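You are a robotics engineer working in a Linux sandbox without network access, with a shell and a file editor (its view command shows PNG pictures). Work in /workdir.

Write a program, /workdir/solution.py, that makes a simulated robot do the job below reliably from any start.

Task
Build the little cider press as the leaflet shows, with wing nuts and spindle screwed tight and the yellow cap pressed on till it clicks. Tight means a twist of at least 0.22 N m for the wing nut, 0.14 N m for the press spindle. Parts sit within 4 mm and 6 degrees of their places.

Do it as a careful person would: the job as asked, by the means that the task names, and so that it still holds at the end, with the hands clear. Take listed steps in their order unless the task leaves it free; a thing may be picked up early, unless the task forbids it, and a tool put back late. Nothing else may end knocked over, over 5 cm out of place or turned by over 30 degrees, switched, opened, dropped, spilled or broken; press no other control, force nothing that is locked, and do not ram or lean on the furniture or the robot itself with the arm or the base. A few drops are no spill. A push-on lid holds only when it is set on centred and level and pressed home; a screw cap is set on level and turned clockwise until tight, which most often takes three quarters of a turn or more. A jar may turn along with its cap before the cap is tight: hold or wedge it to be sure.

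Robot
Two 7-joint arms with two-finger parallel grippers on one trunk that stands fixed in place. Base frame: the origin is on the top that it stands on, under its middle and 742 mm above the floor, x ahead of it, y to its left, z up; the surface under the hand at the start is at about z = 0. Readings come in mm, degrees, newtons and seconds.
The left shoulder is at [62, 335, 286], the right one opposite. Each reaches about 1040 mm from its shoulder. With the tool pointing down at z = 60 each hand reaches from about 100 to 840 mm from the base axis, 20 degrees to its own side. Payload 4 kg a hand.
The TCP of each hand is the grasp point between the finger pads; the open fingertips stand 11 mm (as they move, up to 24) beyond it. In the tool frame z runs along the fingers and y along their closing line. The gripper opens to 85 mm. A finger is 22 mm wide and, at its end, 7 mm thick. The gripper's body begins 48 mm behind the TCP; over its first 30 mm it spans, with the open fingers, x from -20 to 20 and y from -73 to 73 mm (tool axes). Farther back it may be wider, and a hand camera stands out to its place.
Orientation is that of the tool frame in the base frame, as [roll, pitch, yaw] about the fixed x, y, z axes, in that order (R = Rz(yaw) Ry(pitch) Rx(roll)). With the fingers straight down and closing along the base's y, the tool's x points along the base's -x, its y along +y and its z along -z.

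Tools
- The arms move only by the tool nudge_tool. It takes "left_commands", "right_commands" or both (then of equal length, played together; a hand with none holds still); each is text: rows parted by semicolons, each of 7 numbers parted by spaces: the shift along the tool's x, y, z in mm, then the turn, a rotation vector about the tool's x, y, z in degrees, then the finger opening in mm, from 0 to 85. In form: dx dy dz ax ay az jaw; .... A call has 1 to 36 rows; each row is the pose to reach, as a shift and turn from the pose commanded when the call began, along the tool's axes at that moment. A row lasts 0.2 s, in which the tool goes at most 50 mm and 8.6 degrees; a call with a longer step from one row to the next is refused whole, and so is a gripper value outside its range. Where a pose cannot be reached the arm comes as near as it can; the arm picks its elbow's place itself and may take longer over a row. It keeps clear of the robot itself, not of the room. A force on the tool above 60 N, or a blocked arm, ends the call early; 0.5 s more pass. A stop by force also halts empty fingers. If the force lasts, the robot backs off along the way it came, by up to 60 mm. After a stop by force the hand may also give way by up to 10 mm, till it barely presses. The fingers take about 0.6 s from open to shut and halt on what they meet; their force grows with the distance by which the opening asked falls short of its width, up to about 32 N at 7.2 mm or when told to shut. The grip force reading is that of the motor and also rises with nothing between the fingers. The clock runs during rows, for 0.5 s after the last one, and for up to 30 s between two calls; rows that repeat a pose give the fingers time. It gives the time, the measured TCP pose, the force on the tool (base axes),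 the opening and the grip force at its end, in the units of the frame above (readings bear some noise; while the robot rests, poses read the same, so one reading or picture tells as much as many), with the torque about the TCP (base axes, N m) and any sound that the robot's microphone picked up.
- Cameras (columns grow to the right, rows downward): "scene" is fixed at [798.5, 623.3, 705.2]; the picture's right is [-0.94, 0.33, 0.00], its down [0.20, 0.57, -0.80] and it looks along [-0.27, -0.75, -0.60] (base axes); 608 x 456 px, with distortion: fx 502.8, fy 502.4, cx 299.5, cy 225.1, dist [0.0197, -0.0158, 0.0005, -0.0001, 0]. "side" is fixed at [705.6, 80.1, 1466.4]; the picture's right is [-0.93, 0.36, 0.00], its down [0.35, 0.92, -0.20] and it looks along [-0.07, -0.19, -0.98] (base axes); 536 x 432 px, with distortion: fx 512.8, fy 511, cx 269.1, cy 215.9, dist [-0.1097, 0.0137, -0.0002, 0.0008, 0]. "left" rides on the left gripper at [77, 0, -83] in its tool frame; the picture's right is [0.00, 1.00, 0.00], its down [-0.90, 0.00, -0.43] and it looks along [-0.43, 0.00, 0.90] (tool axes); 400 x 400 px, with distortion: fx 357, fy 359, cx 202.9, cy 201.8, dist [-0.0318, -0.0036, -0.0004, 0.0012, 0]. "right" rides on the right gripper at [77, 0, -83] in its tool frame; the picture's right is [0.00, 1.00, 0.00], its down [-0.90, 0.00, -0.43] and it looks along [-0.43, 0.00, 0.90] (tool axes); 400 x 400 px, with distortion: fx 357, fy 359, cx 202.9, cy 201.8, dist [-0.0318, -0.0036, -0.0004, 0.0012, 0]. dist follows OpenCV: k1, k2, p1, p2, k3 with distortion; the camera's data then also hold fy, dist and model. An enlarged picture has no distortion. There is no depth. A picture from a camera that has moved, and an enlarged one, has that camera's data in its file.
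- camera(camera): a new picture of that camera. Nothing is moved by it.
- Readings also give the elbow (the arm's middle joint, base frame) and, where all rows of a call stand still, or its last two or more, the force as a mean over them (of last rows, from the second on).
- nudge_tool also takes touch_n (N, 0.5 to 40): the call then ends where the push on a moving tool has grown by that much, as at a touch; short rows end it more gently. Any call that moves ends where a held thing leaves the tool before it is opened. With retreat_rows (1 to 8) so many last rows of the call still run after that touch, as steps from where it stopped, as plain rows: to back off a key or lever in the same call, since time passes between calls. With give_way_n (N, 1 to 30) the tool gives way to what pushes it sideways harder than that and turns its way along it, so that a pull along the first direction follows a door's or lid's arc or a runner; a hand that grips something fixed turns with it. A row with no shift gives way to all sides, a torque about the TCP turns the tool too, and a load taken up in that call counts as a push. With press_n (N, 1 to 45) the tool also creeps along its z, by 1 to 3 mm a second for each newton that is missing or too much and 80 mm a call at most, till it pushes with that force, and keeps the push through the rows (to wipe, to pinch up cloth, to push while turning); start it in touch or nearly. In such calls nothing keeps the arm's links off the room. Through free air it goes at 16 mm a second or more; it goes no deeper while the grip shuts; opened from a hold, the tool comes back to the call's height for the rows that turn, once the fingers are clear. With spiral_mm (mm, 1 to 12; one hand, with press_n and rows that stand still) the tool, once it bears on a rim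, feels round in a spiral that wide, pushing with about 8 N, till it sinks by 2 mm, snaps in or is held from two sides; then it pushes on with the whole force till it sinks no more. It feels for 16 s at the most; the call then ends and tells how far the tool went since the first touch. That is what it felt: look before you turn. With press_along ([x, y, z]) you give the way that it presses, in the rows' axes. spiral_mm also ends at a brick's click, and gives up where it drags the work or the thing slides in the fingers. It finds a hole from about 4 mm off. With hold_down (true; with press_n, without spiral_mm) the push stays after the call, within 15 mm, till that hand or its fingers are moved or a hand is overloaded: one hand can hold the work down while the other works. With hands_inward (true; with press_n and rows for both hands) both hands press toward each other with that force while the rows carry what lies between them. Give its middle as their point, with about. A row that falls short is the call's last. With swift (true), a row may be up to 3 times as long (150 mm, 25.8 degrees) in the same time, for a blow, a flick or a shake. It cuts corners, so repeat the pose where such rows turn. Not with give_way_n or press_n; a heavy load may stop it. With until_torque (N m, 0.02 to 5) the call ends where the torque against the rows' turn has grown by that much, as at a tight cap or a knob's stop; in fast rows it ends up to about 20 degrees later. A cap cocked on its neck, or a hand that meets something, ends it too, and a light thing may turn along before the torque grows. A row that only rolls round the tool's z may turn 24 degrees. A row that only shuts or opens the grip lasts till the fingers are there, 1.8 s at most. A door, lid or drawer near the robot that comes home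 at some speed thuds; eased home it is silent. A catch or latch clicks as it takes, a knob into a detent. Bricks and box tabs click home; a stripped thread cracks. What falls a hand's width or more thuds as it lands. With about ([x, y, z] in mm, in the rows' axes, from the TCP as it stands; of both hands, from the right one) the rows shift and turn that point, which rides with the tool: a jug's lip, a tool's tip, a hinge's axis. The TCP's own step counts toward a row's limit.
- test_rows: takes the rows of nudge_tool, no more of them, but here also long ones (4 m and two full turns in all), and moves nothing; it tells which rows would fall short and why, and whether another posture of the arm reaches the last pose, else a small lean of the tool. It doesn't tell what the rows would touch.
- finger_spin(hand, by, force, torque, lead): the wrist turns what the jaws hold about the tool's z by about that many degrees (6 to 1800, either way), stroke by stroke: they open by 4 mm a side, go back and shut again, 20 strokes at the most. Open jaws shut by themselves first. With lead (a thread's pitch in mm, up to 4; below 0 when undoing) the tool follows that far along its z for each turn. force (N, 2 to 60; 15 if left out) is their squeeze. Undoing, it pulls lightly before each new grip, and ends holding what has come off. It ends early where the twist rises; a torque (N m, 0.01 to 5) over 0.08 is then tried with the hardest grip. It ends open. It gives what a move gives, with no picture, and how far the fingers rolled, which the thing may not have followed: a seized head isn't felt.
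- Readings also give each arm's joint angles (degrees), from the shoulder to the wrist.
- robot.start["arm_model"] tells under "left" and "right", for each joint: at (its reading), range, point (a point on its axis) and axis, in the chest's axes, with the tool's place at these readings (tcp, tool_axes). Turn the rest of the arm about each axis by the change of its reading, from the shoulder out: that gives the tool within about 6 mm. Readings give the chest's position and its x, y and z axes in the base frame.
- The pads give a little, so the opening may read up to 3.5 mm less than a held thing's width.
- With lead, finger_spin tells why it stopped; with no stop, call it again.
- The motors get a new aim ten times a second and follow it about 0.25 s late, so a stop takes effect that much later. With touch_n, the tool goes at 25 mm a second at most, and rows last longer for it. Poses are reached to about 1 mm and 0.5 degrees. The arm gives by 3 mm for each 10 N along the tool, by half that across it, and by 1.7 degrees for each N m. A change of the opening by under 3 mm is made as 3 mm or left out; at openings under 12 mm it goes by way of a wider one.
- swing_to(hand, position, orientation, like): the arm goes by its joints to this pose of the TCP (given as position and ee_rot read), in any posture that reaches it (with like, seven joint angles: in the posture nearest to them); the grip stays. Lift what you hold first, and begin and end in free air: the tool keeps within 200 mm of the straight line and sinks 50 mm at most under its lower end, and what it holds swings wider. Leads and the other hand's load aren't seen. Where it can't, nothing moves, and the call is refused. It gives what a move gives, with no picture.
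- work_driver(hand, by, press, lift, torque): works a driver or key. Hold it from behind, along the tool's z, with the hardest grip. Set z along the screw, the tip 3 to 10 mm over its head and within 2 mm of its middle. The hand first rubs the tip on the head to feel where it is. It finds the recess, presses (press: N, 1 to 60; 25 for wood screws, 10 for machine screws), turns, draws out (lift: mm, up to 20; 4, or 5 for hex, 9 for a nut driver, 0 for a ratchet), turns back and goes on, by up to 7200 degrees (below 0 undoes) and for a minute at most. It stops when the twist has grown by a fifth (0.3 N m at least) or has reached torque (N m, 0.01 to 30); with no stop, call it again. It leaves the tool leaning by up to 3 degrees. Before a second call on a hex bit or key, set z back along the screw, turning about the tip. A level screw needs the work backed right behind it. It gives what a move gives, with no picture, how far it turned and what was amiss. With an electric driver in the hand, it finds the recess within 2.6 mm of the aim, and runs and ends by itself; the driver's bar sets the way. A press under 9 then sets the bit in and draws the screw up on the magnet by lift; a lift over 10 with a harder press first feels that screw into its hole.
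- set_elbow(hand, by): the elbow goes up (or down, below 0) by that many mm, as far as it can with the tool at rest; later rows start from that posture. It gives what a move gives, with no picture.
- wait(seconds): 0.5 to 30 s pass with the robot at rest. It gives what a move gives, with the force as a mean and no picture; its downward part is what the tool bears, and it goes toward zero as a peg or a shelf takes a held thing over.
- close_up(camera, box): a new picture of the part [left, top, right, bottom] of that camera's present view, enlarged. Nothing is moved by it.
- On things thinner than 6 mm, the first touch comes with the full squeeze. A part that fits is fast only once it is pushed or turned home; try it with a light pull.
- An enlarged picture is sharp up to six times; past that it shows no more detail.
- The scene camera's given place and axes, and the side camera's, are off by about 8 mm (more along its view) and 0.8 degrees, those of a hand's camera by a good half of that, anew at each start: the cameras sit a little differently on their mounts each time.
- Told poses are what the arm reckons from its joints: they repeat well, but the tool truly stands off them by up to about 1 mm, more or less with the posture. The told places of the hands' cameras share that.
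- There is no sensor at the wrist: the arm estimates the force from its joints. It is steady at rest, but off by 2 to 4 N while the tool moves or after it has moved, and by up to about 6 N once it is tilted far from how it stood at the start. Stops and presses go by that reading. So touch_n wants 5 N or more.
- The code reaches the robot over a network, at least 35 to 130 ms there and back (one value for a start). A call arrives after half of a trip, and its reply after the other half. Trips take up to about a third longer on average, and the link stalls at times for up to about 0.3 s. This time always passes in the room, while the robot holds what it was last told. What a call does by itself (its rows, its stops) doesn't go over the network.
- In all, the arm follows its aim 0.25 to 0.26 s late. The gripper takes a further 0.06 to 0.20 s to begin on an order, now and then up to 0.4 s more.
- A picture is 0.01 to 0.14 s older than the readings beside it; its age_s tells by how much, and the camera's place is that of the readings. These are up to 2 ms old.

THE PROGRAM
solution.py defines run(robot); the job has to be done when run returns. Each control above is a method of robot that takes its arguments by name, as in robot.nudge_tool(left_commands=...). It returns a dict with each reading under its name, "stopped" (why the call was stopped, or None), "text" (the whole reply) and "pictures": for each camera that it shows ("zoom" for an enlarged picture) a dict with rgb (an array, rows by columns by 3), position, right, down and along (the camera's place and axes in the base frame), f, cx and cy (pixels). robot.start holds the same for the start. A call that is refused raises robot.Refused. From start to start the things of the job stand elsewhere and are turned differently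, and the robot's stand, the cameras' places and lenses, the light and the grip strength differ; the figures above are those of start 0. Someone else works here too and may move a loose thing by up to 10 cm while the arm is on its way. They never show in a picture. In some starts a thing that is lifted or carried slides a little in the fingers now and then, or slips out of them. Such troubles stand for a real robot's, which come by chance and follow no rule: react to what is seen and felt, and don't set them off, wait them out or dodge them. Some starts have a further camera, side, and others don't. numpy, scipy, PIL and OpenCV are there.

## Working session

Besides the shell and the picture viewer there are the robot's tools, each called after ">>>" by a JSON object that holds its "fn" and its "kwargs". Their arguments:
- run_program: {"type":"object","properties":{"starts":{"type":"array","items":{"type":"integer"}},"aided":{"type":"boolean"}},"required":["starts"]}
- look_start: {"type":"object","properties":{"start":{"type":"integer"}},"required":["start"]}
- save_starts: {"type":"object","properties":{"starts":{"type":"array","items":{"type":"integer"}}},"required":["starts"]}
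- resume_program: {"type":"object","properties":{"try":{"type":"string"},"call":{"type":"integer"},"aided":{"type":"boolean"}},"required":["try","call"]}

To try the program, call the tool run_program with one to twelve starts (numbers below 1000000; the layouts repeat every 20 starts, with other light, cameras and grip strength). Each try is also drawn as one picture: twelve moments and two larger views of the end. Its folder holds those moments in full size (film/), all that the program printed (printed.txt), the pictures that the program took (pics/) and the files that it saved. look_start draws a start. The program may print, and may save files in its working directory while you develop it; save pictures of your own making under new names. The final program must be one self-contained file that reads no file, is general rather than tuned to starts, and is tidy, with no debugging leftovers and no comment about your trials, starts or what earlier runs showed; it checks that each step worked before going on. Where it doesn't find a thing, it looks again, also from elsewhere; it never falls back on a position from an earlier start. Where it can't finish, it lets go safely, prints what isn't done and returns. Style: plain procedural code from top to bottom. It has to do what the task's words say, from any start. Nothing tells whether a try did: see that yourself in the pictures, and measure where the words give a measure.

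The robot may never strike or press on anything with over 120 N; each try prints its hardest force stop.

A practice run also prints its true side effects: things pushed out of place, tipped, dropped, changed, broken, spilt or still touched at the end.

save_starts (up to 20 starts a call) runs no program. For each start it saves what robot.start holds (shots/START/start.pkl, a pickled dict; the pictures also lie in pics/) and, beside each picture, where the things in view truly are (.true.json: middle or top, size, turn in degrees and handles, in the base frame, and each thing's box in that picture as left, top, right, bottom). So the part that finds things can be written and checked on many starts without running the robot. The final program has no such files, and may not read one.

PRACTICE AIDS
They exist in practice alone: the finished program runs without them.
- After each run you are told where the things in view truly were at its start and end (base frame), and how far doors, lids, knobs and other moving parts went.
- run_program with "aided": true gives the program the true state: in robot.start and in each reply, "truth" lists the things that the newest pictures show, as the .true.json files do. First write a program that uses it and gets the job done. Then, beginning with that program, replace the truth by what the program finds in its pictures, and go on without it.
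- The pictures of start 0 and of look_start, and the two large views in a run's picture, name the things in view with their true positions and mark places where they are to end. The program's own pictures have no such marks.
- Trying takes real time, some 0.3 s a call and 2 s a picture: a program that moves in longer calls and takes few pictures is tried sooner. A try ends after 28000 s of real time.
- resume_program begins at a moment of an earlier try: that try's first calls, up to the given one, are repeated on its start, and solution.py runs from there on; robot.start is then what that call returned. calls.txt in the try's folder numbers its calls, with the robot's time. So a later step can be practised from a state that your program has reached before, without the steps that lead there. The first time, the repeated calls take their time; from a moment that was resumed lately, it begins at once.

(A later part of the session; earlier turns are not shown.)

```bash
cd /workdir && cat src/10_head* src/20_shapes*
```

```text
"""Builds the little cider press in the leaflet's order.

Poses are 4 x 4 matrices in the base frame, in mm. Parts are found by matching the edges of their
shapes in the hand cameras' pictures; those cameras are first calibrated on the press's own floor.
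The press's frame has x through the posts and y pointing away from the robot.
"""
import functools
import itertools

import cv2
import numpy as np
from scipy.optimize import least_squares
from scipy.spatial import ConvexHull
from scipy.spatial.distance import cdist
from scipy.spatial.transform import Rotation

inv = np.linalg.inv
norm = np.linalg.norm

HANDS = ("left", "right")
SHOULDER = {"left": np.array([62.0, 335.0, 286.0]), "right": np.array([62.0, -335.0, 286.0])}
PARK = {"left": (440.0, 490.0, 335.0), "right": (440.0, -490.0, 335.0)}
UPPER_ARM, FOREARM, HAND_LENGTH, REACH, STEEPEST_LEAN = 421.0, 314.0, 310.0, 722.0, 57.0
BARRED = 1000

# Heights above the table, and radii about the press's axis.
BOARD, FLOOR, SHOULDERS, BEAM_TOP, POST_TOP, LEAFLET_TOP = 12.0, 58.0, 170.0, 190.0, 204.0, 285.0
STAVE_RADIUS, POST_RADIUS, HOOP_RADIUS = 60.0, 108.0, 65.0

# The parts in the leaflet's order: how many there are, the height of the underside when it is home, how far
# above that the part first meets the press (mouth), and how far down it must be before it is let go (rest).
PARTS = {name: dict(zip(("count", "home", "mouth", "rest"), values)) for name, values in {
    "stave": (10, 38, 20, 16),
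    "hoop": (1, 123.3, 20, 15),
    "plate": (1, FLOOR, 89, 4),
    "block": (1, 72, 44, 4),
    "beam": (1, SHOULDERS, 34, 4),
    "nut": (2, BEAM_TOP, 14, 11.5),
    "spindle": (1, 134.5, 55.5, 14),
    "handle": (1, 206, 24, 4),
    "cap": (1, 220.2, 10, 6),
}.items()}

# Where the fingers can pinch a part, the best way first: the yaw across the pinch, the width, the opening to come
# with, the fingertips' height, and the faces that the pads meet (half their length, 0 if round; bottom; top).
PINCHES = {name: [dict(zip(("yaw", "width", "opening", "hold", "length", "low", "high"), way)) for way in ways] for name, ways in {
    "stave": [(90, 30, 46, 93, 6, 0, 105), (0, 12, 28, 93, 15, 0, 105)],
    "hoop": [(0, 15, 40, 11, 8, 0, 23)],
    "plate": [(0, 16, 44, 36, 0, 12, 54)],
    "block": [(0, 40, 64, 34, 34, 0, 53), (90, 68, 84, 34, 20, 0, 53)],
    "beam": [(0, 34, 60, 3, 128, 0, 20)],
    "nut": [(0, 20, 44, 2.5, 1, 0, 11), (90, 43, 60, 9, 1.5, 10, 22)],
    "spindle": [(0, 32, 58, 59.5, 0, 55.5, 71.5)],
    "handle": [(0, 24, 50, 2.5, 16, 0, 14)],
    "cap": [(0, 22, 48, 2, 0, 0, 13)],
}.items()}
REVERSIBLE = ("stave", "beam", "handle")

# For screwing: the thread's lead, the opening between strokes, the twist in N m that ends the fast strokes,
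# and when it is tight, as counts of last readings with their mean.
THREADS = {"nut": (1.5, 62, 0.35, ((1, 0.65), (2, 0.45))), "spindle": (1.75, 46, 0.28, ((1, 0.85), (6, 0.24), (12, 0.19)))}

state = {}


class Trouble(Exception):
    """A step did not work."""


# ---------------------------------------------------------------- poses

def pose(x=0.0, y=0.0, z=0.0, yaw=0.0, pitch=0.0, roll=0.0):
    angles = np.radians([yaw, pitch, roll])
    (cy, cp, cr), (sy, sp, sr) = np.cos(angles), np.sin(angles)
    return np.array([[cy * cp, cy * sp * sr - sy * cr, cy * sp * cr + sy * sr, x],
                     [sy * cp, sy * sp * sr + cy * cr, sy * sp * cr - cy * sr, y],
                     [-sp, cp * sr, cp * cr, z],
                     [0, 0, 0, 1]])


def twist(six):
    """The pose given by a shift and a rotation vector in degrees."""
    matrix = np.eye(4)
    matrix[:3, :3] = cv2.Rodrigues(np.radians(six[3:]))[0]
    matrix[:3, 3] = six[:3]
    return matrix


def six_of(matrix):
    return np.r_[matrix[:3, 3], Rotation.from_matrix(matrix[:3, :3]).as_rotvec(degrees=True)]


def angle_between(a, b):
    return np.degrees(np.arccos(np.clip(a @ b / (norm(a) * norm(b) + 1e-9), -1, 1)))


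def yaw_of(matrix):
    return np.degrees(np.arctan2(-matrix[0, 1], matrix[1, 1]))


def tilt_of(matrix):
    return np.degrees(np.arccos(np.clip(matrix[2, 2], -1, 1)))


def wrapped(angle, period=360.0):
    return (angle + period / 2) % period - period / 2


def moved(matrix, points):
    return points @ matrix[:3, :3].T + matrix[:3, 3]


def raised(matrix, height):
    return pose(z=height) @ matrix


def gap(a, b):
    """The level distance between two poses."""
    return norm(a[:2, 3] - b[:2, 3])


def downward(x, y, z, yaw):
    """A tool pose with the fingers straight down and the camera on the side that yaw points to."""
    return pose(x, y, z, yaw, roll=180)


def heading(tool):
    return wrapped(yaw_of(tool) + 180)
# ---------------------------------------------------------------- shapes
# A shape has convex solids, and marks: edges drawn on faces that look up. Its origin is the middle
# of its underside. An edge point is a row of its place, its direction and its two faces' normals.
# A list of things holds pairs of shape and pose.

def line(a, b, spacing=3.0):
    a, b = np.array(a, float), np.array(b, float)
    count = max(1, round(norm(b - a) / spacing))
    return np.array([[*a + (b - a) * (k + 0.5) / count, *(b - a) / norm(b - a), 0, 0, 1, 0, 0, 0] for k in range(count)])


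def outline(corners, spacing=3.0):
    return np.vstack([line(a, b, spacing) for a, b in zip(corners, np.roll(corners, -1, axis=0))])


def circle(radius, z, x=0.0, sides=None, start=0.0):
    sides = sides or int(np.clip(2 * radius, 24, 72))
    angles = np.radians(start + 360 * np.arange(sides) / sides)
    radius = radius * (1 + 3.3 / sides ** 2) if sides > 12 else radius
    return np.c_[x + radius * np.cos(angles), radius * np.sin(angles), np.full(sides, z)]


def oblong(length, width, z, x=0.0, y=0.0):
    return np.array([[x + a * length / 2, y + b * width / 2, z] for a, b in ((1, 1), (-1, 1), (-1, -1), (1, -1))])


def solid(corners, spacing=3.0):
    corners = np.array(corners, float)
    hull = ConvexHull(corners)
    rows = []
    for face, neighbours in enumerate(hull.neighbors):
        for k, other in enumerate(neighbours):
            first, second = hull.equations[[face, other], :3]
            if other > face and first @ second < 0.99999:
                a, b = corners[np.delete(hull.simplices[face], k)]
                rows += [[*row[:6], *first, *second] for row in line(a, b, spacing)]
    return {"planes": np.unique(hull.equations.round(5), axis=0), "edges": np.array(rows), "corners": corners}


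def box(length, width, low, high, x=0.0, y=0.0, spacing=3.0):
    return solid(np.r_[oblong(length, width, low, x, y), oblong(length, width, high, x, y)], spacing)


def turned(*profile, x=0.0, spacing=3.0, sides=None):
    """A round solid from pairs of radius and height."""
    sides = sides or int(np.clip(2 * profile[0][0], 24, 72))
    return solid(np.vstack([circle(radius, z, x, sides) for radius, z in profile]), spacing)


def shape(solids, marks=(), period=0):
    """period is the turn after which it looks the same, 0 for a round thing."""
    edges = np.vstack([*marks] + [part["edges"] for part in solids])
    points = np.vstack([edges[:, :3]] + [part["corners"] for part in solids])
    middle = (points.min(axis=0) + points.max(axis=0)) / 2
    points = points[np.unique(np.floor(points / 2.5), axis=0, return_index=True)[1]]
    return {"solids": solids, "edges": edges, "points": points, "period": period,
            "height": 2 * middle[2], "middle": middle, "radius": norm(points - middle, axis=1).max()}


def wing(side):
    return solid([[side * x, y, z] for x, z in ((9, 1), (20, 8), (22, 22), (16, 22), (9, 11)) for y in (-1.7, 1.7)], 2)


def decagon(apothem):
    return outline(circle(apothem / np.cos(np.pi / 10), FLOOR - 0.3, sides=10, start=18), 8)


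STRIPES = [outline(oblong(80, 2.45, FLOOR, y=15 * k), 8) for k in range(-2, 3)]
SHAPES = {
    "stripes": shape([], STRIPES, 180),
    "sockets": shape([], STRIPES + [decagon(53.5), decagon(70), outline(circle(88.5, 51), 8)], 180),
    "base": shape([box(268, 196, BOARD, 27, spacing=8), turned((88, 27), (88, 51), spacing=12, sides=24),
                   turned((72, 51), (72, FLOOR), spacing=12, sides=20)]
                  + [turned(*profile, x=x, spacing=6, sides=12) for x in (-POST_RADIUS, POST_RADIUS)
                     for profile in (((8, 27), (8, SHOULDERS)), ((5, SHOULDERS), (5, POST_TOP)))]),
    "table": shape([box(3000, 3000, -50, 0, spacing=3000), box(860, 320, -50, BOARD, y=50, spacing=3000)]),
    "leaflet's space": shape([solid(np.r_[oblong(640, 300, 0, y=-280), oblong(640, 215, 285, y=-322)], 40)],
                             [line((-320, -130 - 0.3 * z, z), (320, -130 - 0.3 * z, z), 30) for z in range(45, 286, 60)]
                             + [line((-320, y, 285), (320, y, 285), 40) for y in range(-415, -215, 40)]),
    "stave": shape([solid(np.vstack([oblong(30, width, z) for width, z in ((8, 0), (12, 2), (12, 103), (8, 105))]), 4)],
                   period=180),
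    "stave's stand": shape([box(44, 36, 0, 15, spacing=8)]),
    "hoop": shape([turned((75, 0), (71.5, 23), spacing=6)], [outline(circle(57.8, 23), 6)]),
    "hoop's wall": shape([solid(moved(pose(yaw=yaw), np.r_[oblong(14, 34, 0, 65), oblong(14, 34, 23, 65)]), 9)
                          for yaw in range(0, 360, 30)]),
    "plate": shape([turned((52, 0), (52, 12), spacing=5), turned((8, 12), (8, 54), (5, 58))]),
    "block": shape([box(68, 40, 0, 53.5, spacing=5), turned((15, 53.5), (15, 55.5))], period=180),
    "beam": shape([box(256, 34, 0, 20, spacing=6)],
                  [outline(circle(r, 20, x)) for r, x in ((5.35, -POST_RADIUS), (6.75, 0), (5.35, POST_RADIUS))], 180),
    "nut": shape([turned((10, 0), (10, 11)), wing(1), wing(-1)], [outline(circle(5.3, 11))], 180),
    "spindle": shape([turned((6, 0), (6, 55.5)), turned((15.9, 55.5), (15.9, 71.5)), box(11.8, 11.8, 71.5, 85.7, spacing=2),
                      turned((4, 85.7), (4, 94.2), (2.8, 95.4))], period=90),
    "spindle's stand": shape([turned((18, 0), (18, 40), spacing=8)]),
    "handle": shape([box(32, 24, 0, 14, spacing=2.5), box(59, 13, 1, 12, 45.5, spacing=6), box(59, 13, 1, 12, -45.5, spacing=6)],
                    [outline(oblong(13.4, 13.4, 14), 2.5)], 180),
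    "cap": shape([turned((11, 0), (11, 13), (6.3, 16.3), (3, 17))]),
}


def body_of(name):
    """The shape that a part has as an obstacle."""
    return SHAPES.get(name + "'s wall", SHAPES[name])


def middle_of(name, place):
    return moved(place, SHAPES[name]["middle"])


def upended(name, place):
    return place @ pose(z=SHAPES[name]["height"], roll=180)


def lowest(name, place):
    return moved(place, SHAPES[name]["points"])[:, 2].min()


def fingertips(width):
    """How far the fingertips stand beyond the TCP at this opening."""
    return -32.6 + np.sqrt(57.0 ** 2 - (width / 2 - 5.6) ** 2)


def finger_shape(width):
    """What the fingers and their links may hide from the camera, in the tool frame."""
    tip, solids = fingertips(width), []
    for side in (-1, 1):
        solids.append(box(24, 10, tip - 40, tip + 1, y=side * (width / 2 + 4.2), spacing=99))
        solids.append(solid(np.r_[oblong(28, 16, tip - 20, y=side * (width / 2 + 8)),
                                  oblong(44, 80, tip - 50, y=side * (width / 2 + 38)),
                                  oblong(44, 80, tip - 90, y=side * (width / 2 + 38))], 99))
    return shape(solids)


@functools.cache
def hand_shape(width, opening):
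    """The room that the hand, its camera and the wrist take while the fingers go from a width to an opening."""
    tip, travel_each = fingertips(width), (opening - width) / 2 - 2
    middle = width / 2 + 2 + travel_each / 2
    solids = [box(168, 90, -200, -75, 16, spacing=15), turned((52, -370), (52, -200), spacing=25, sides=12)]
    for side in (-1, 1):
        solids.append(box(22, 7.5 + travel_each, tip - 20, tip, y=side * (middle + 3.75), spacing=4))
        solids.append(solid(np.r_[oblong(22, 14 + travel_each, tip - 20, y=side * (middle + 7)),
                                  oblong(40, 40, -48, y=side * max(30, opening / 2 + 12)),
                                  oblong(40, 73, -78, y=side * 36.5)], 9))
    return shape(solids)


def lowest_of_hand(tool, width=12):
    return moved(tool, hand_shape(width, 85)["points"])[:, 2].min()


def distance_from(thing, points):
    """About the least distance of points in its own frame from a thing; below 0 if one lies inside."""
    points = points[norm(points - thing["middle"], axis=1) < thing["radius"] + 15]
    return min((points @ part["planes"][:, :3].T + part["planes"][:, 3]).max(axis=1).min(initial=15) for part in thing["solids"])


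def clearance(thing, place, things):
    """About the least distance between a thing and others, up to 15 mm."""
    least = 15.0
    for other, at in things:
        relative = inv(at) @ place
        if norm(moved(relative, thing["middle"]) - other["middle"]) < thing["radius"] + other["radius"] + 15:
            least = min(least, distance_from(other, moved(relative, thing["points"])),
                        distance_from(thing, moved(inv(relative), other["points"])))
    return least


def hidden(points, eye, things):
    """Which points the things hide from the eye."""
    result = np.zeros(len(points), bool)
    rays = (points - eye) / norm(points - eye, axis=1, keepdims=True)
    for thing, place in things:
        centre = moved(place, thing["middle"]) - eye
        near = ~result & (centre @ centre - (rays @ centre) ** 2 < thing["radius"] ** 2)
        local, source = moved(inv(place), points[near]), moved(inv(place), eye)
        for part in thing["solids"] if near.any() else ():
            normals, offsets = part["planes"][:, :3], part["planes"][:, 3] + 0.3
            start, end = local @ normals.T + offsets, normals @ source + offsets
            cross = start / (start - end + 1e-9)
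            enter = np.where(start > 0, np.where(end > 0, 2, cross), 0).max(axis=1)
            leave = np.where((end > 0) & (start <= 0), cross, 1).min(axis=1)
            result[near] |= enter < leave
    return result


def is_sharp(edges):
    return np.sum(edges[:, 6:9] * edges[:, 9:], axis=1) < 0.9


def visible_edges(thing, place, view, others=()):
    """The edge points of a thing, in its own frame, that show in the view."""
    edges = thing["edges"]
    to_eye = moved(inv(place), view["pose"][:3, 3]) - edges[:, :3]
    first, second = (np.sum(edges[:, k:k + 3] * to_eye, axis=1) > 0 for k in (6, 9))
    edges = edges[(first != second) | (first & is_sharp(edges))]
    points = moved(place, edges[:, :3])
    shown = in_picture(view, project(view, points))
    edges, points = edges[shown], points[shown]
    return edges[~hidden(points, view["pose"][:3, 3], [(thing, place), *view["fingers"], *others])]


def top_edges(thing, place):
    """Two sets of the edge points that show from above, running across each other, with their directions' angles."""
    edges, up = thing["edges"], place[2, :3]
    first, second = edges[:, 6:9] @ up, edges[:, 9:] @ up
    shown = np.where(is_sharp(edges), np.maximum(first, second) > 0.5, (first > 0) != (second > 0))
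    edges = edges[shown & (np.abs(edges[:, 3:6] @ up) < 0.8)]
    edges = edges[~hidden(edges[:, :3] + 0.5 * up, 1e5 * up, [(thing, np.eye(4))])]
    along = edges[:, 3:6] @ place[:2, :3].T
    angles = np.arctan2(along[:, 1], along[:, 0])
    lengthwise = np.cos(2 * angles - np.angle(np.exp(2j * angles).sum())) > 0
    rows = np.c_[moved(place, edges[:, :3]), np.degrees(angles)]
    return [group[np.linspace(0, len(group) - 1, min(len(group), 32)).astype(int)] for group in (rows[lengthwise], rows[~lengthwise])]
```

```bash
cd /workdir && cat src/30_vision*
```

```text
# ---------------------------------------------------------------- pictures

def project(view, points):
    local = (points - view["pose"][:3, 3]) @ view["pose"][:3, :3]
    return view["f"] * local[..., :2] / np.maximum(local[..., 2:], 1) + view["centre"]


def in_picture(view, pixels):
    return np.all((pixels > 3) & (pixels < np.array(view["image"].shape[1::-1]) - 4), axis=-1)


def sample(image, pixels):
    pixels = pixels.astype(np.float32)
    return cv2.remap(image, pixels[..., 0], pixels[..., 1], cv2.INTER_LINEAR, borderMode=cv2.BORDER_REPLICATE)


def make_view(picture):
    camera = np.eye(4)
    camera[:3, :3] = Rotation.from_matrix(np.array([picture["right"], picture["down"], picture["along"]]).T).as_matrix()
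    camera[:3, 3] = picture["position"]
    image = 60 * np.log(cv2.GaussianBlur(picture["rgb"].astype(np.float32), (0, 0), 0.8) + 40)
    return {"pose": camera, "f": picture["f"], "centre": np.array([picture["cx"], picture["cy"]]),
            "rgb": picture["rgb"], "image": image, "fingers": [], "slant": 1.1}


def edge_field(image, blur):
    """Two channels per pixel, the cosine and sine of twice the edge's normal angle; 0 where there is no edge."""
    gx, gy = (cv2.Sobel(image, -1, dx, 1 - dx, scale=0.125) for dx in (1, 0))
    energy = np.sum(gx * gx + gy * gy, axis=2)
    field = np.dstack([np.sum(gx * gx - gy * gy, axis=2), np.sum(2 * gx * gy, axis=2)])
    nearby = cv2.GaussianBlur(energy, (0, 0), 2.5)
    return cv2.GaussianBlur(field / (0.5 * energy + 0.5 * nearby + 3.0)[..., None], (0, 0), blur)


def picture_edges(view, place, edges):
    """Pixels and unit normals of edge points; place may be a stack of poses."""
    turn = np.swapaxes(place[..., :3, :3], -1, -2)
    points = edges[:, :3] @ turn + place[..., None, :3, 3]
    pixels = project(view, points)
    along = project(view, points + 0.1 * edges[:, 3:6] @ turn) - pixels
    return pixels, along[..., ::-1] * [-1, 1] / (norm(along, axis=-1, keepdims=True) + 1e-9)


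def agreement(view, places, edges, blur=0.8):
    """How well edges lie on the picture's edges at each of the places: near 1 if they do, near 0 if not."""
    if len(edges) == 0:
        return np.zeros((len(places), 1))
    if ("field", blur) not in view:
        view["field", blur] = edge_field(view["image"], blur)
    pixels, normals = picture_edges(view, places, edges)
    field, nx, ny = sample(view["field", blur], pixels), normals[..., 0], normals[..., 1]
    return (field[..., 0] * (nx * nx - ny * ny) + field[..., 1] * 2 * nx * ny) * in_picture(view, pixels)


def match_quality(views, thing, place, others=()):
    """How well the views show a thing at a place, weighted to the direction in which they show it worst."""
    merit, weight = 0.0, 1e-6
    for view in views:
        edges = visible_edges(thing, place, view, others)
        values, normals = agreement(view, place[None], edges)[0], picture_edges(view, place, edges)[1]
        if len(edges):
            shares = (normals @ circle(1, 0, sides=12)[:6, :2].T) ** 2
            merit += 0.4 * values.sum() + 0.6 * len(edges) * np.min(values @ shares / (shares.sum(axis=0) + 1))
        weight += max(len(edges), 0.4 * len(visible_edges(thing, place, view)) if others else 0)
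    return merit / max(weight, 25)


def edge_matches(view, thing, place, reach, others=()):
    """For each visible edge point, the nearest strong picture edge within reach mm."""
    edges = visible_edges(thing, place, view, others)
    if len(edges) == 0:
        return np.zeros((0, 3)), np.zeros((0, 2)), np.zeros((0, 2)), np.zeros(0)
    pixels, normals = picture_edges(view, place, edges)
    scale = view["f"] / norm(moved(place, edges[:, :3]) - view["pose"][:3, 3], axis=1)
    span = max(2.0, reach * scale.mean())
    steps = np.arange(-np.ceil(span) - 1, np.ceil(span) + 1.01, 0.5)
    grid = pixels[:, None] + normals[:, None] * steps[:, None]
    profile = np.mean([sample(view["image"], grid + k * (normals[:, ::-1] * [1, -1])[:, None]) for k in range(-2, 3)], axis=0)
    slope = norm(profile[:, 2:] - profile[:, :-2], axis=2)
    before, here, after, steps = slope[:, :-2], slope[:, 1:-1], slope[:, 2:], steps[2:-2]
    merit = np.sqrt(here) * (here >= np.maximum(before, after)) * np.exp(-(steps / span) ** 2)
    best = np.arange(len(edges)), merit.argmax(axis=1)
    offset = steps[best[1]] + 0.25 * (after[best] - before[best]) / (2 * here[best] - before[best] - after[best] + 1e-6)
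    good = (merit[best] > 0) & (here[best] > 1.0)
    weight = np.minimum(here[best] / 4, 1) / scale
    return edges[good, :3], (pixels + normals * offset[:, None])[good], normals[good], weight[good]


def misfit(view, place, matches):
    """About the distances in mm between edge points and the picture edges matched to them."""
    points, pixels, normals, weight = matches
    return np.sum((project(view, moved(place, points)) - pixels) * normals, axis=1) * weight


def fit(views, thing, place, freedom, reaches=(2.5, 1.5, 1.0, 0.7), others=(), pivot=None):
    """Refines a pose. freedom is how far it may be off along and about the axes of the pivot, a pose that by default
    is level and at the thing's middle. A solid thing may also look a little larger or smaller than its shape."""
    pivot = pose(*moved(place, thing["middle"])) if pivot is None else pivot
    rest, change = inv(pivot) @ place, np.zeros(7)

    def placed(values, swell=0.012 * bool(thing["solids"])):
        size = np.diag([1 + swell * values[6]] * 3 + [1])
        size[:3, 3] = -swell * values[6] * thing["middle"]
        return pivot @ twist(values[:6] * freedom) @ rest @ size

    for reach in reaches:
        matches = [edge_matches(view, thing, placed(change), reach, others) for view in views]
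        for _ in range(4):
            errors = np.array([np.concatenate([misfit(view, trial, found) for view, found in zip(views, matches)])
                               for trial in map(placed, change + np.r_[np.zeros((1, 7)), 0.001 * np.eye(7)])])
            slopes = (errors[1:] - errors[0]) / 0.001
            weights = 1 / (1 + (errors[0] / (0.25 * reach)) ** 2) / 0.6 ** 2
            change -= np.linalg.solve(slopes * weights @ slopes.T + np.eye(7), slopes * weights @ errors[0] + change)
    return placed(change, 0), match_quality(views, thing, placed(change), others)


def best_fit(views, thing, starts, freedom, **options):
    return max((fit(views, thing, start, freedom, **options) for start in starts), key=lambda found: found[1])


def level_field(views, grid):
    """How clearly the views show an edge at each point of a level grid, for 12 directions; up to about 200."""
    total, count = np.zeros(grid.shape[:2] + (2,), np.float32), np.full(grid.shape[:2], 0.4, np.float32)
    for view in views:
        pixels, eye = project(view, grid), view["pose"][:3, 3]
        shown = in_picture(view, pixels) & (norm(grid[..., :2] - eye[:2], axis=2) < view["slant"] * (eye[2] - grid[..., 2]))
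        if shown.any():
            cell = norm(grid[0, 1] - grid[0, 0]) * view["f"] / norm(grid[shown].mean(axis=0) - eye)
            behind = hidden(grid[::4, ::4].reshape(-1, 3), eye, view["fingers"]).reshape(grid[::4, ::4].shape[:2])
            shown &= ~np.kron(behind, np.ones((4, 4), bool))[:grid.shape[0], :grid.shape[1]]
            image = cv2.GaussianBlur(view["image"], (0, 0), 0.4 * cell) if cell > 1.5 else view["image"]
            total += edge_field(sample(image, pixels), 0.7) * shown[..., None]
            count += shown
    return np.moveaxis(total @ circle(-200, 0, sides=12)[:, :2].T.astype(np.float32), 2, 0) / count


def sweep(views, thing, turns, area, spans, step, rise=0.0, most=1):
    """The poses at which a thing's outlines from above show best. turns lists pairs of a pose about the area's
    origin and yaws to add to it; each is tried within the spans along the area's x and y, and up to rise higher."""
    layer = step * (2 if rise else 1)
    outlines = [top_edges(thing, base) for base, _ in turns]
    points = np.vstack([group for groups in outlines for group in groups])
    margin, low = int(norm(points[:, :2], axis=1).max() / step) + 2, points[:, 2].min()
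    levels, rows, columns = int(rise / layer) + 1, 2 * int(spans[1] / step) + 1, 2 * int(spans[0] / step) + 1
    xs, ys = (step * (np.arange(cells + 2 * margin) - cells // 2 - margin) for cells in (columns, rows))
    needed = np.unique(np.unique(np.round((points[:, 2] - low) / layer)).astype(int)[:, None] + np.arange(levels))
    volume = np.zeros((needed[-1] + 1, 12, len(ys), len(xs)), np.int16)
    for k in needed:
        volume[k] = level_field(views, moved(area, np.dstack(np.broadcast_arrays(xs[None], ys[:, None], low + k * layer))))
    best, choice, tried = np.full((levels, rows, columns), -999, np.float32), np.zeros((levels, rows, columns), int), []
    for (base, yaws), groups in zip(turns, outlines):
        for yaw in yaws if all(map(len, groups)) else ():
            means = []
            for group in groups:
                cells = np.c_[moved(pose(yaw=yaw), group[:, :3])[:, :2] / step + margin, (group[:, 2] - low) / layer,
                              (group[:, 3] + yaw) / 15]
                total = np.zeros(best.shape, np.int16)
                for column, row, k, direction in np.round(cells).astype(int).tolist():
                    total += volume[k:k + levels, direction % 12, row:row + rows, column:column + columns]
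                means.append(total / np.float32(len(group) + 2))
            score = 3 * np.minimum(*means) + means[0] + means[1]
            choice[score > best] = len(tried)
            np.maximum(best, score, out=best)
            tried.append(pose(yaw=yaw) @ base)
    found, heights, best = [], best.argmax(axis=0), best.max(axis=0)
    for _ in range(most if tried else 0):
        row, column = np.unravel_index(best.argmax(), best.shape)
        level = heights[row, column]
        found.append(area @ pose(xs[column + margin], ys[row + margin], level * layer) @ tried[choice[level, row, column]])
        cv2.circle(best, (int(column), int(row)), int(min(max(9, 0.25 * thing["radius"]), spans[0] / 3) / step), -999, -1)
    return found


def angle_step(reach, step):
    return np.clip(np.degrees(1.5 * step / reach), 1, 15)


def upright_turns(thing, z, step):
    return [(pose(z=z), np.arange(0, thing["period"] or 1, angle_step(np.abs(thing["points"][:, :2]).max(), step)))]


def any_turns(name, z, step):
    """All the ways in which a part may be turned, with its lowest point at height z."""
    thing, turns = SHAPES[name], []
    on_end = pose(pitch=90 * (name in ("beam", "handle"))) @ pose(*-thing["middle"])
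    girth = np.abs(moved(on_end, thing["points"])[:, :2]).max()
    spins = np.linspace(0, thing["period"], 2 * int(thing["period"] / angle_step(girth, step) / 3) or 1, endpoint=False)
    pitch = 90 / round(90 / max(2.5, angle_step(thing["radius"], step)))
    for tilt in np.arange(0, 90.1 if name in REVERSIBLE else 180.1, pitch):
        yaws = np.linspace(0, 360, int(360 * np.sin(np.radians(tilt)) / pitch) + 1, endpoint=False)
        for spin in spins:
            base = pose(pitch=tilt) @ pose(yaw=spin) @ on_end
            turns.append((raised(base, z - lowest(name, base)), yaws))
    return turns
```

```bash
cd /workdir && cat src/40_motion* src/50_find*
```

```text
# ---------------------------------------------------------------- what is known

def note(reply):
    """Keeps the readings of a reply."""
    state["sounds"] += str(reply.get("heard", ""))
    for hand in HANDS:
        if hand + "_position" in reply:
            roll, pitch, yaw = reply[hand + "_ee_rot"]
            state[hand].update(pose=pose(*reply[hand + "_position"], yaw, pitch, roll), width=reply[hand + "_width"],
                               force=np.array(reply.get(hand + "_mean force", reply[hand + "_contact_force"])),
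                               torque=np.array(reply[hand + "_ft_torque"]), joints=reply[hand + "_joint angles"])
    return reply


def begin(robot):
    """built and shunned are in the press's frame, which each arm reckons a little differently. found holds the loose
    parts' places, trail the point where the part in work was last, and headway how high unknown things may stand."""
    state.clear()
    state.update(robot=robot, sounds="", built=[], shunned=[], found={}, stands=[], trail=None, headway=LEAFLET_TOP, left={}, right={})
    note(robot.start)
    for hand in HANDS:
        arm, lens = state[hand], make_view(robot.start["pictures"][hand])
        mount = inv(arm["pose"]) @ lens["pose"]
        arm.update({"aim": arm["pose"], "jaw": 85, "load": None, "lens": lens, "mount": mount, "told mount": mount})


def standing(hand):
    """The press as far as it is built."""
    return [(body_of(name), state[hand]["press"] @ place) for name, place in state["built"]]


def fixed_things(hand):
    return standing(hand) + [(SHAPES[name], state[hand]["press"] @ place) for name, place in state["shunned"]]


def loose_parts():
    return [(body_of(name), place) for name, places in state["found"].items() for place in places]


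def points_of(things):
    return np.vstack([np.zeros((0, 3))] + [moved(place, thing["points"]) for thing, place in things])


def held_pose(hand):
    return state[hand]["pose"] @ inv(state[hand]["grip"])


def check_load(hand):
    arm, name = state[hand], state[hand]["load"]
    if name and arm["width"] < 2:
        arm["load"], state["trail"] = None, middle_of(name, held_pose(hand))
        raise Trouble(f"the {name} slipped out of the fingers")


# ---------------------------------------------------------------- what the arms can do

def azimuth(hand, place):
    x, y = place[:2, 3] - SHOULDER[hand][:2]
    return np.degrees(np.arctan2(y, x))


def wrist_offset(hand, tool):
    return tool[:3, 3] - HAND_LENGTH * tool[:3, 2] - SHOULDER[hand]


def headroom(hand, tool):
    """How much higher than this pose the tool can go."""
    x, y, z = wrist_offset(hand, tool)
    return max(0.0, np.sqrt(max(0.0, REACH ** 2 - x * x - y * y)) - z)


def wrist_angles(hand, tool):
    """About how far the last three joints are from their middles at this pose, with the elbow up."""
    x, y, z = wrist_offset(hand, tool)
    stretch = norm([x, y, z])
    bend = np.arccos(np.clip((FOREARM ** 2 + stretch ** 2 - UPPER_ARM ** 2) / (2 * FOREARM * stretch), -1, 1))
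    turn = pose(yaw=np.degrees(np.arctan2(y, x)), pitch=np.degrees(np.arccos(z / stretch) + bend)).T @ tool
    return np.degrees([np.arctan2(turn[1, 2], turn[0, 2]), np.arccos(np.clip(turn[2, 2], -1, 1)), np.arctan2(turn[2, 1], turn[2, 0])])


def wrist_turn(hand, tool):
    return wrist_angles(hand, tool)[2]


def strain(hand, tool):
    """A cost that grows with the tool's lean and towards the limits of the arm, and is BARRED beyond them."""
    offset, lean = wrist_offset(hand, tool), 180 - tilt_of(tool)
    if lean > STEEPEST_LEAN or not 265 < norm(offset) < REACH or norm(offset[:2]) < 150 or offset[0] < 30:
        return BARRED
    swing, bend, turn = np.abs(wrist_angles(hand, tool))
    if swing > 120 or not 15 < bend < 110 or turn > 140:
        return BARRED
    crossing = (offset + SHOULDER[hand])[1] * (1 if hand == "right" else -1)
    return (2 * (lean > 4) + lean / 8 + max(0, norm(offset) - 660, 340 - norm(offset)) / 12
            + (max(0, turn - 70) + max(0, swing - 50)) / 25 + max(0, crossing - 150) / 20)


def nearest_hand(place):
    return min(HANDS, key=lambda hand: strain(hand, downward(*place[:2, 3], 230, azimuth(hand, place)))
               + norm(place[:2, 3] - SHOULDER[hand][:2]) / 1000)


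# ---------------------------------------------------------------- moving

def send(hand, poses, jaw=None, **options):
    """Moves the tool through the poses, and keeps track of where it is commanded to be. Gives the reply."""
    arm = state[hand]
    jaw = arm["jaw"] if jaw is None else jaw
    text = "; ".join(" ".join(f"{value:.3f}" for value in [*six_of(inv(arm["aim"]) @ step), jaw]) for step in poses)
    reply = note(state["robot"].nudge_tool(**{hand + "_commands": text}, **options))
    aim, way = poses[-1], poses[-1][:3, 3] - arm["aim"][:3, 3]
    if reply["stopped"] and "touch_n" in options:
        aim = pose(*way * (way @ (arm["pose"] - aim)[:3, 3]) / (way @ way)) @ aim
    elif reply["stopped"] or np.abs(six_of(inv(aim) @ arm["pose"])[3:]).max() > 4:
        aim = arm["pose"]
    arm.update(aim=aim, jaw=jaw)
    check_load(hand)
    return reply


def between(start, end, step=45.0):
    """Poses along the straight way, the last of them the end."""
    change = six_of(inv(start) @ end)
    count = int(max(norm(change[:3]) / step, norm(change[3:]) / 8)) + 1
    return [start @ twist(change * (k + 1) / count) for k in range(count)]


def follow(hand, poses, jaw=None):
    """Moves through free air, where the readings also tell how true the kept aim is."""
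    arm = state[hand]
    while poses:
        poses = between(arm["aim"], poses[0]) + poses[1:]
        reply = send(hand, poses[:21], jaw)
        error, poses = six_of(inv(arm["aim"]) @ arm["pose"]), poses[21:]
        arm["aim"] = arm["aim"] @ twist(error * (1.0 if np.abs(error).max() > 1.5 else 0.3))
        if reply["stopped"]:
            raise Trouble(f"the {hand} hand was {reply['stopped']}")


def glide(hand, target, jaw=None, step=45.0):
    follow(hand, between(state[hand]["aim"], target, step), jaw)


def lift(hand, height):
    glide(hand, raised(state[hand]["aim"], np.clip(height, 0, headroom(hand, state[hand]["aim"]))), step=25)


def feel(hand, target, force=8):
    """Goes slowly to the target. Tells whether it got there without touching anything."""
    poses = between(state[hand]["aim"], target, 4.5)
    return not any(send(hand, poses[first:first + 36], touch_n=force)["stopped"] for first in range(0, len(poses), 36))


def set_jaw(hand, jaw):
    send(hand, [state[hand]["aim"]] * 2, jaw)


def clear_heights(hand, way):
    """For each tool pose of a way, the height at which the hand and its load pass over what may be under them."""
    arm, body = state[hand], hand_shape(12, 85)["points"][::3]
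    if arm["load"]:
        body = np.r_[body, moved(inv(arm["grip"]), SHAPES[arm["load"]]["points"][::2])]
    tops = points_of(fixed_things(hand) + loose_parts())
    tops, heights = tops[tops[:, 2] > state["headway"]], []
    for tool in way:
        points = moved(tool, body)
        under = np.where(cdist(points[:, :2], tops[:, :2]) < 32, tops[:, 2], 0).max(axis=1, initial=state["headway"])
        heights.append(tool[2, 3] + max(0.0, np.max(under + 18 - points[:, 2])))
    return np.minimum(np.maximum.accumulate(heights), np.maximum.accumulate(heights[::-1])[::-1])


def travel(hand, target, jaw=None):
    """Goes up, across above everything on the way, and down to the target."""
    arm = state[hand]
    start, joint = arm["aim"], arm["joints"][6] * (1 if hand == "right" else -1)
    swing = wrist_turn(hand, target) - joint - wrapped(wrist_turn(hand, start) - joint) + azimuth(hand, target) - azimuth(hand, start)
    swing += wrapped(heading(target) - heading(start) - swing)
    first, last = (six_of(inv(downward(*end[:3, 3], heading(end))) @ end) for end in (start, target))
    shares = np.linspace(0, 1, int(max(gap(start, target) / 30, (abs(swing) + norm(last - first)) / 7)) + 2)
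    way = [downward(*(start + share * (target - start))[:3, 3], heading(start) + share * swing) @ twist(first + share * (last - first))
           for share in shares]
    poses = [start]
    for tool, height in zip(way, clear_heights(hand, way)):
        poses += between(poses[-1], raised(tool, min(height - tool[2, 3], headroom(hand, tool))))
    follow(hand, poses[1:] + between(poses[-1], target), jaw)
    if np.abs(six_of(inv(target) @ arm["pose"])).max() > 4:
        glide(hand, target)
    if np.abs(six_of(inv(target) @ arm["pose"])).max() > 6:
        raise Trouble(f"the {hand} hand did not get to {target[:3, 3].round()}")


def is_parked(hand):
    return norm(state[hand]["pose"][:3, 3] - PARK[hand]) < 10


def park(hand):
    if not is_parked(hand):
        travel(hand, downward(*PARK[hand], azimuth(hand, pose(*PARK[hand]))), 85)


def use(hand):
    """Gets the other hand out of the way, and unwinds this one's arm if it nears the ends of its joints."""
    arm = state[hand]
    park(HANDS[1 - HANDS.index(hand)])
    if max(abs(arm["joints"][k]) for k in (0, 2, 4)) > 115 and not arm["load"]:
        park(hand)
        lift(hand, 60)
        tool = raised(arm["aim"], 10)
        plain = [azimuth(hand, tool) * (1 if hand == "right" else -1), 15, 0, 75, 0, 90, 0]
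        note(state["robot"].swing_to(hand=hand, position=tool[:3, 3].tolist(), orientation=[180, 0, heading(tool)], like=plain))
        arm["aim"] = arm["pose"]
    return hand


# ---------------------------------------------------------------- looking

def look(hand, point=None, radius=None):
    """A view from the hand's camera, enlarged to the radius about a point if one is given."""
    arm = state[hand]
    note(state["robot"].wait(seconds=0.5))
    size = arm["lens"]["rgb"].shape[0]
    corner, side = np.zeros(2), size
    if point is not None:
        view = dict(arm["lens"], pose=arm["pose"] @ arm["mount"])
        side = int(np.clip(2 * arm["lens"]["f"] * radius / norm(point - view["pose"][:3, 3]), size / 6, size))
        corner = np.clip(project(view, point) - side / 2, 0, size - side)
    left, top = corner.astype(int).tolist()
    view = make_view(state["robot"].close_up(camera=hand, box=[left, top, left + side, top + side])["pictures"]["zoom"])
    tool = view["pose"] @ inv(arm["told mount"])
    tool[:3, 3] = arm["pose"][:3, 3]
    view.update(tool=tool, pose=tool @ arm["mount"], fingers=[(finger_shape(arm["width"]), tool)])
    return view


def viewpoint(hand, point, yaw, distance, lean=0.0):
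    """The tool pose from which the camera looks at a point; a lean turns the view towards straight down."""
    tool = downward(0, 0, 0, yaw) @ pose(pitch=lean)
    camera = tool @ state[hand]["mount"]
    tool[:3, 3] = point - camera[:3, 3] - distance * camera[:3, 2]
    return tool


def look_around(hand, point, radius, count, lean=0):
    """Up to count views of what lies within the radius of a point, from sides as far apart as the arm can manage."""
    tools, views, things = [], [], fixed_things(hand)
    for turn in (-115, -80, -40, 0, 40, 80, 115):
        options = (viewpoint(hand, point, azimuth(hand, pose(*point)) + turn, max(2 * radius, 230) + farther, lean + more)
                   for farther in (0, 70, 140) for more in (0, 12, -12, 24))
        options = [tool for tool in options if strain(hand, tool) < BARRED and lowest_of_hand(tool) > state["headway"]
                   and clearance(hand_shape(12, 85), tool, things) > 12]
        if options:
            tools.append(min(options, key=lambda tool: hidden(point[None], (tool @ state[hand]["mount"])[:3, 3], standing(hand))[0]))
    tools.sort(key=lambda tool: wrist_turn(hand, tool) * np.sign(-wrist_turn(hand, state[hand]["aim"]) or 1))
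    for k in np.unique(np.linspace(0, len(tools) - 1, count).round().astype(int)) if tools else ():
        travel(hand, tools[k], 85)
        views.append(look(hand, point, radius))
    return views
# ---------------------------------------------------------------- finding the press

def redness(rgb):
    red, green, blue = np.moveaxis(rgb.astype(np.float32) + 12, 2, 0)
    return (red > 1.9 * green) & (green < 1.35 * blue)


def press_guesses():
    """Places where the fixed cameras show something like the press's red base, the likeliest first."""
    guesses, thing = [], SHAPES["sockets"]
    for name in ("scene", "side"):
        if name in state["robot"].start["pictures"]:
            picture = state["robot"].camera(camera=name)["pictures"][name]
            lens = np.array([[picture["f"], 0, picture["cx"]], [0, picture.get("fy", picture["f"]), picture["cy"]], [0, 0, 1]])
            view = make_view(dict(picture, rgb=cv2.undistort(picture["rgb"], lens, np.array(picture.get("dist", [0] * 5), float))))
            view["slant"] = 4
            for place in sweep([view], thing, upright_turns(thing, 0, 3), pose(450), (450, 450), 3, most=4):
                ring = project(view, moved(place, np.vstack([circle(radius, FLOOR) for radius in (25, 45, 78)])))
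                red = sample(redness(view["rgb"]).astype(np.float32), ring[None]).mean()
                guesses.append((match_quality([view], thing, place) + 0.5 * red, place))
    guesses = [place for _, place in sorted(guesses, key=lambda guess: -guess[0])]
    return guesses[:3] + [pose(450, y) for y in (0, -200, 200)]


def sight_press(hand, guess):
    """The press's pose from a look at the guessed place, or None."""
    travel(hand, viewpoint(hand, guess[:3, 3] + [0, 0, FLOOR], azimuth(hand, guess), 370, 15), 85)
    views, thing = [look(hand)], SHAPES["sockets"]
    starts = sweep(views, thing, upright_turns(thing, 0, 1.5), pose(*guess[:2, 3]), (150, 150), 1.5, most=2)
    place, quality = best_fit(views, thing, starts, (5, 5, 4, 0.5, 0.5, 4), reaches=(4, 3, 2))
    return pose(*place[:2, 3], 0, yaw_of(place) + 180 * (place[:2, 1] @ place[:2, 3] < 0)) if quality > 0.3 else None


def calibrate(hand):
    """Fits the camera's mount and the press's pose, as this arm reckons it, to views of the floor's stripes."""
    arm, views, stripes = state[hand], [], SHAPES["stripes"]
    press = arm["press"]
    floor, middle = press[:3, 3] + [0, 0, FLOOR], azimuth(hand, press)
    for turn, side in ((-90, 1), (-30, -1), (30, 1), (90, -1)):
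        travel(hand, downward(*press[:2, 3], 262, middle + turn) @ pose(y=55 * side), 85)
        views.append(look(hand, floor, 75))
    glide(hand, downward(*press[:2, 3], 262, middle + 90))
    for turn in (90, 30, -30, -90):
        glide(hand, downward(*press[:2, 3], 170, middle + turn))
        views.append(look(hand, floor, 65))
    lift(hand, 90)
    spread = np.array([4, 4, 4, 0.5, 0.5, 0.5, 20, 20, 10])

    def placed(values):
        values = values * spread
        return arm["told mount"] @ twist(values[:6]), press @ pose(values[6], values[7], 0, values[8])

    def errors(values):
        mount, place = placed(values)
        return np.concatenate([misfit(dict(view, pose=view["tool"] @ mount), place, found) / 0.3
                               for view, found in zip(views, matches)] + [values])

    matches = []
    for view in views:
        rough = sweep([view], SHAPES["sockets"], [(np.eye(4), np.arange(-3, 3.1, 1))], press, (14, 14), 0.7)[0]
        matches.append(edge_matches(view, stripes, fit([view], stripes, rough, (2, 2, 5, 0.5, 0.5, 1), (1.2, 0.8))[0], 0.6))
    values = np.zeros(9)
    for _ in range(3):
        values = least_squares(errors, values, loss="soft_l1").x
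        arm["mount"], arm["press"] = placed(values)
        for view in views:
            view["pose"] = view["tool"] @ arm["mount"]
        matches = [edge_matches(view, stripes, arm["press"], 0.7) for view in views]
    return match_quality(views, stripes, arm["press"]) > 0.5


def find_press():
    for hand in HANDS:
        park(hand)
    for guess in press_guesses():
        first = use(nearest_hand(guess))
        second = HANDS[1 - HANDS.index(first)]
        state[first]["press"] = sight_press(first, guess)
        if state[first]["press"] is not None:
            state.update(built=[("base", np.eye(4))], headway=BOARD + SHAPES["stave"]["height"],
                         shunned=[("table", np.eye(4))] + [("leaflet's space", pose(x)) for x in (-250, 250)])
            if calibrate(first):
                state[second]["press"] = state[first]["press"]
                if calibrate(use(second)) or calibrate(second):
                    return
            state.update(built=[], shunned=[], headway=LEAFLET_TOP)
    raise Trouble("the press's base was not found")


# ---------------------------------------------------------------- finding the parts

def stand_under(name, place):
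    """What holds such a part upright on the board, as a list of things."""
    return [(SHAPES[name + "'s stand"], place)] if name + "'s stand" in SHAPES and tilt_of(place) < 8 else []


def is_possible(name, place):
    """Whether a part could lie so: resting on something, and not inside anything."""
    things = fixed_things("left") + loose_parts() + (state["stands"] if tilt_of(place) > 8 else [])
    room = clearance(body_of(name), place, things)
    return room > -4.5 and (room < 6 or lowest(name, place) < 35)


def spot(views, name, turns, area, spans, step, rise=0.0):
    """Places in an area where the views show such a part, the clearest first, each with its quality."""
    thing, others, fits = SHAPES[name], standing("left") + loose_parts(), []
    freedom = (3, 3, 3, 6, 6, 6) if rise else (3, 3, 0.1, 0.1, 0.1, 6)
    for place in sweep(views, thing, turns, area, spans, step, rise, most=20 + 6 * PARTS[name]["count"]):
        if clearance(body_of(name), place, fixed_things("left")) > -10:
            fits.append(fit(views, thing, place, freedom, (3, 2), others + stand_under(name, place)))
    return sorted(fits, key=lambda found: -found[1])


def upright(name, place):
    """The place made exactly level and set on the board, if it is nearly so."""
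    if name in REVERSIBLE and tilt_of(place) > 90:
        place = upended(name, place)
    if tilt_of(place) < 4:
        x, y, z = middle_of(name, place) - SHAPES[name]["middle"]
        place = pose(x, y, BOARD if abs(z - BOARD) < 3.5 else z, yaw_of(place))
    return place


def list_parts(views):
    """Notes where views of the whole board show the parts, the large ones first."""
    area = state["left"]["press"] @ pose(y=60)
    for name in sorted(PARTS, key=lambda name: -SHAPES[name]["radius"]):
        step, places = 2.5 if name == "beam" else 1.5, []
        fits = spot(views, name, upright_turns(SHAPES[name], BOARD, step), area, (480, 210), step)
        state["found"][name] = places
        for place, quality in fits:
            if quality > max(0.2, 0.5 * fits[0][1]) and len(places) < PARTS[name]["count"] and is_possible(name, place):
                places.append(upright(name, place))
                state["stands"] += stand_under(name, places[-1])


def survey():
    """Looks over the board on both sides of the press. The leaflet stands behind the side that is free of staves."""
    press, views = state["left"]["press"], []
    stations = [press @ pose(along, 60, BOARD) for along in (-340, -120, 120, 340)]
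    for hand in sorted(HANDS, key=is_parked):
        for station in (station for station in stations if nearest_hand(station) == hand):
            for turn in (-30, 30):
                tool = viewpoint(hand, station[:3, 3], azimuth(hand, station) + turn, 430, 15)
                if strain(hand, tool) < BARRED:
                    travel(use(hand), tool, 85)
                    views.append(look(hand))
    list_parts(views)
    side = np.sign(sum((inv(press) @ place)[0, 3] for place in state["found"]["stave"]))
    state["shunned"] = [(name, place) for name, place in state["shunned"] if place[0, 3] * side <= 0]


def pin_down(views, name, guess):
    """The pose and quality of a part, turned any way, in close views of where it seems to be."""
    thing, others = SHAPES[name], standing("left") + loose_parts() + stand_under(name, guess)
    step = np.clip(thing["radius"] / 16, 1.0, 2.5)
    turns = any_turns(name, lowest(name, guess) - 6, step) if thing["radius"] < 60 else []
    starts = [guess] + (sweep(views, thing, turns, pose(*middle_of(name, guess)[:2]), (12, 12), step, 12, most=4) if turns else [])
    return best_fit(views, thing, starts, (3, 3, 3, 5, 5, 5), others=others)


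def search(name, point):
    """Looks round a point for a part that is upright on the board, or else lies any way. Gives its pose or None."""
    thing, hand = SHAPES[name], use(nearest_hand(pose(*point)))
    area, spans = pose(*point[:2]), (135, 135)
    high = gap(area, state[hand]["press"]) < 160
    views = look_around(hand, np.r_[point[:2], 70 if high else 25], 175, 4, 6)
    step = np.clip(thing["radius"] / 16, 1.5, 2.5)
    for turns, rise in ((upright_turns(thing, BOARD, step), 0), (any_turns(name, 0, step), 215 if high else 45)) if views else ():
        fits = [place for place, quality in spot(views, name, turns, area, spans, step, rise) if quality > 0.25 and is_possible(name, place)]
        for guess in fits[:3 if rise else 1]:
            close = look_around(hand, middle_of(name, guess), thing["radius"] + 15, 3, 6)
            place, quality = pin_down(close, name, guess) if close else (guess, 0)
            if quality > 0.5 and is_possible(name, place):
                return upright(name, place)
    return None


def whereabouts(name):
    """The next place to try for a part: by its trail, from the survey, or from a search of the whole board."""
    press, point = state["left"]["press"], state["trail"]
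    state["trail"] = None
    if point is not None:
        state["lost at"] = point
        place = search(name, point)
        if place is not None:
            return place
    if state["found"][name]:
        return state["found"][name].pop(0)
    points = moved(press, np.array([[x, y, BOARD] for x in range(-400, 401, 200) for y in (-40, 150)]))
    for point in sorted(points, key=lambda point: norm(point - state.get("lost at", press[:3, 3]))):
        place = search(name, point)
        if place is not None:
            return place
    return None


def inspect(hand, name, guess):
    """The exact pose of a part from a close look at where it should be, or None."""
    thing, middle = SHAPES[name], middle_of(name, guess)
    views, area = [look(hand, middle, thing["radius"] + 12)], pose(*middle[:2])
    yaws = np.arange(-30, 31, 5) if thing["period"] or tilt_of(guess) > 8 else [0]
    starts = [guess] + sweep(views, thing, [(inv(area) @ guess, yaws)], area, (14, 14), 0.7, most=2)
    others = standing(hand) + loose_parts() + stand_under(name, guess)
    place, quality = best_fit(views, thing, starts, (3, 3, 0.1, 0.1, 0.1, 4 if len(yaws) > 1 else 0), others=others)
    return place if quality > 0.45 else None
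```

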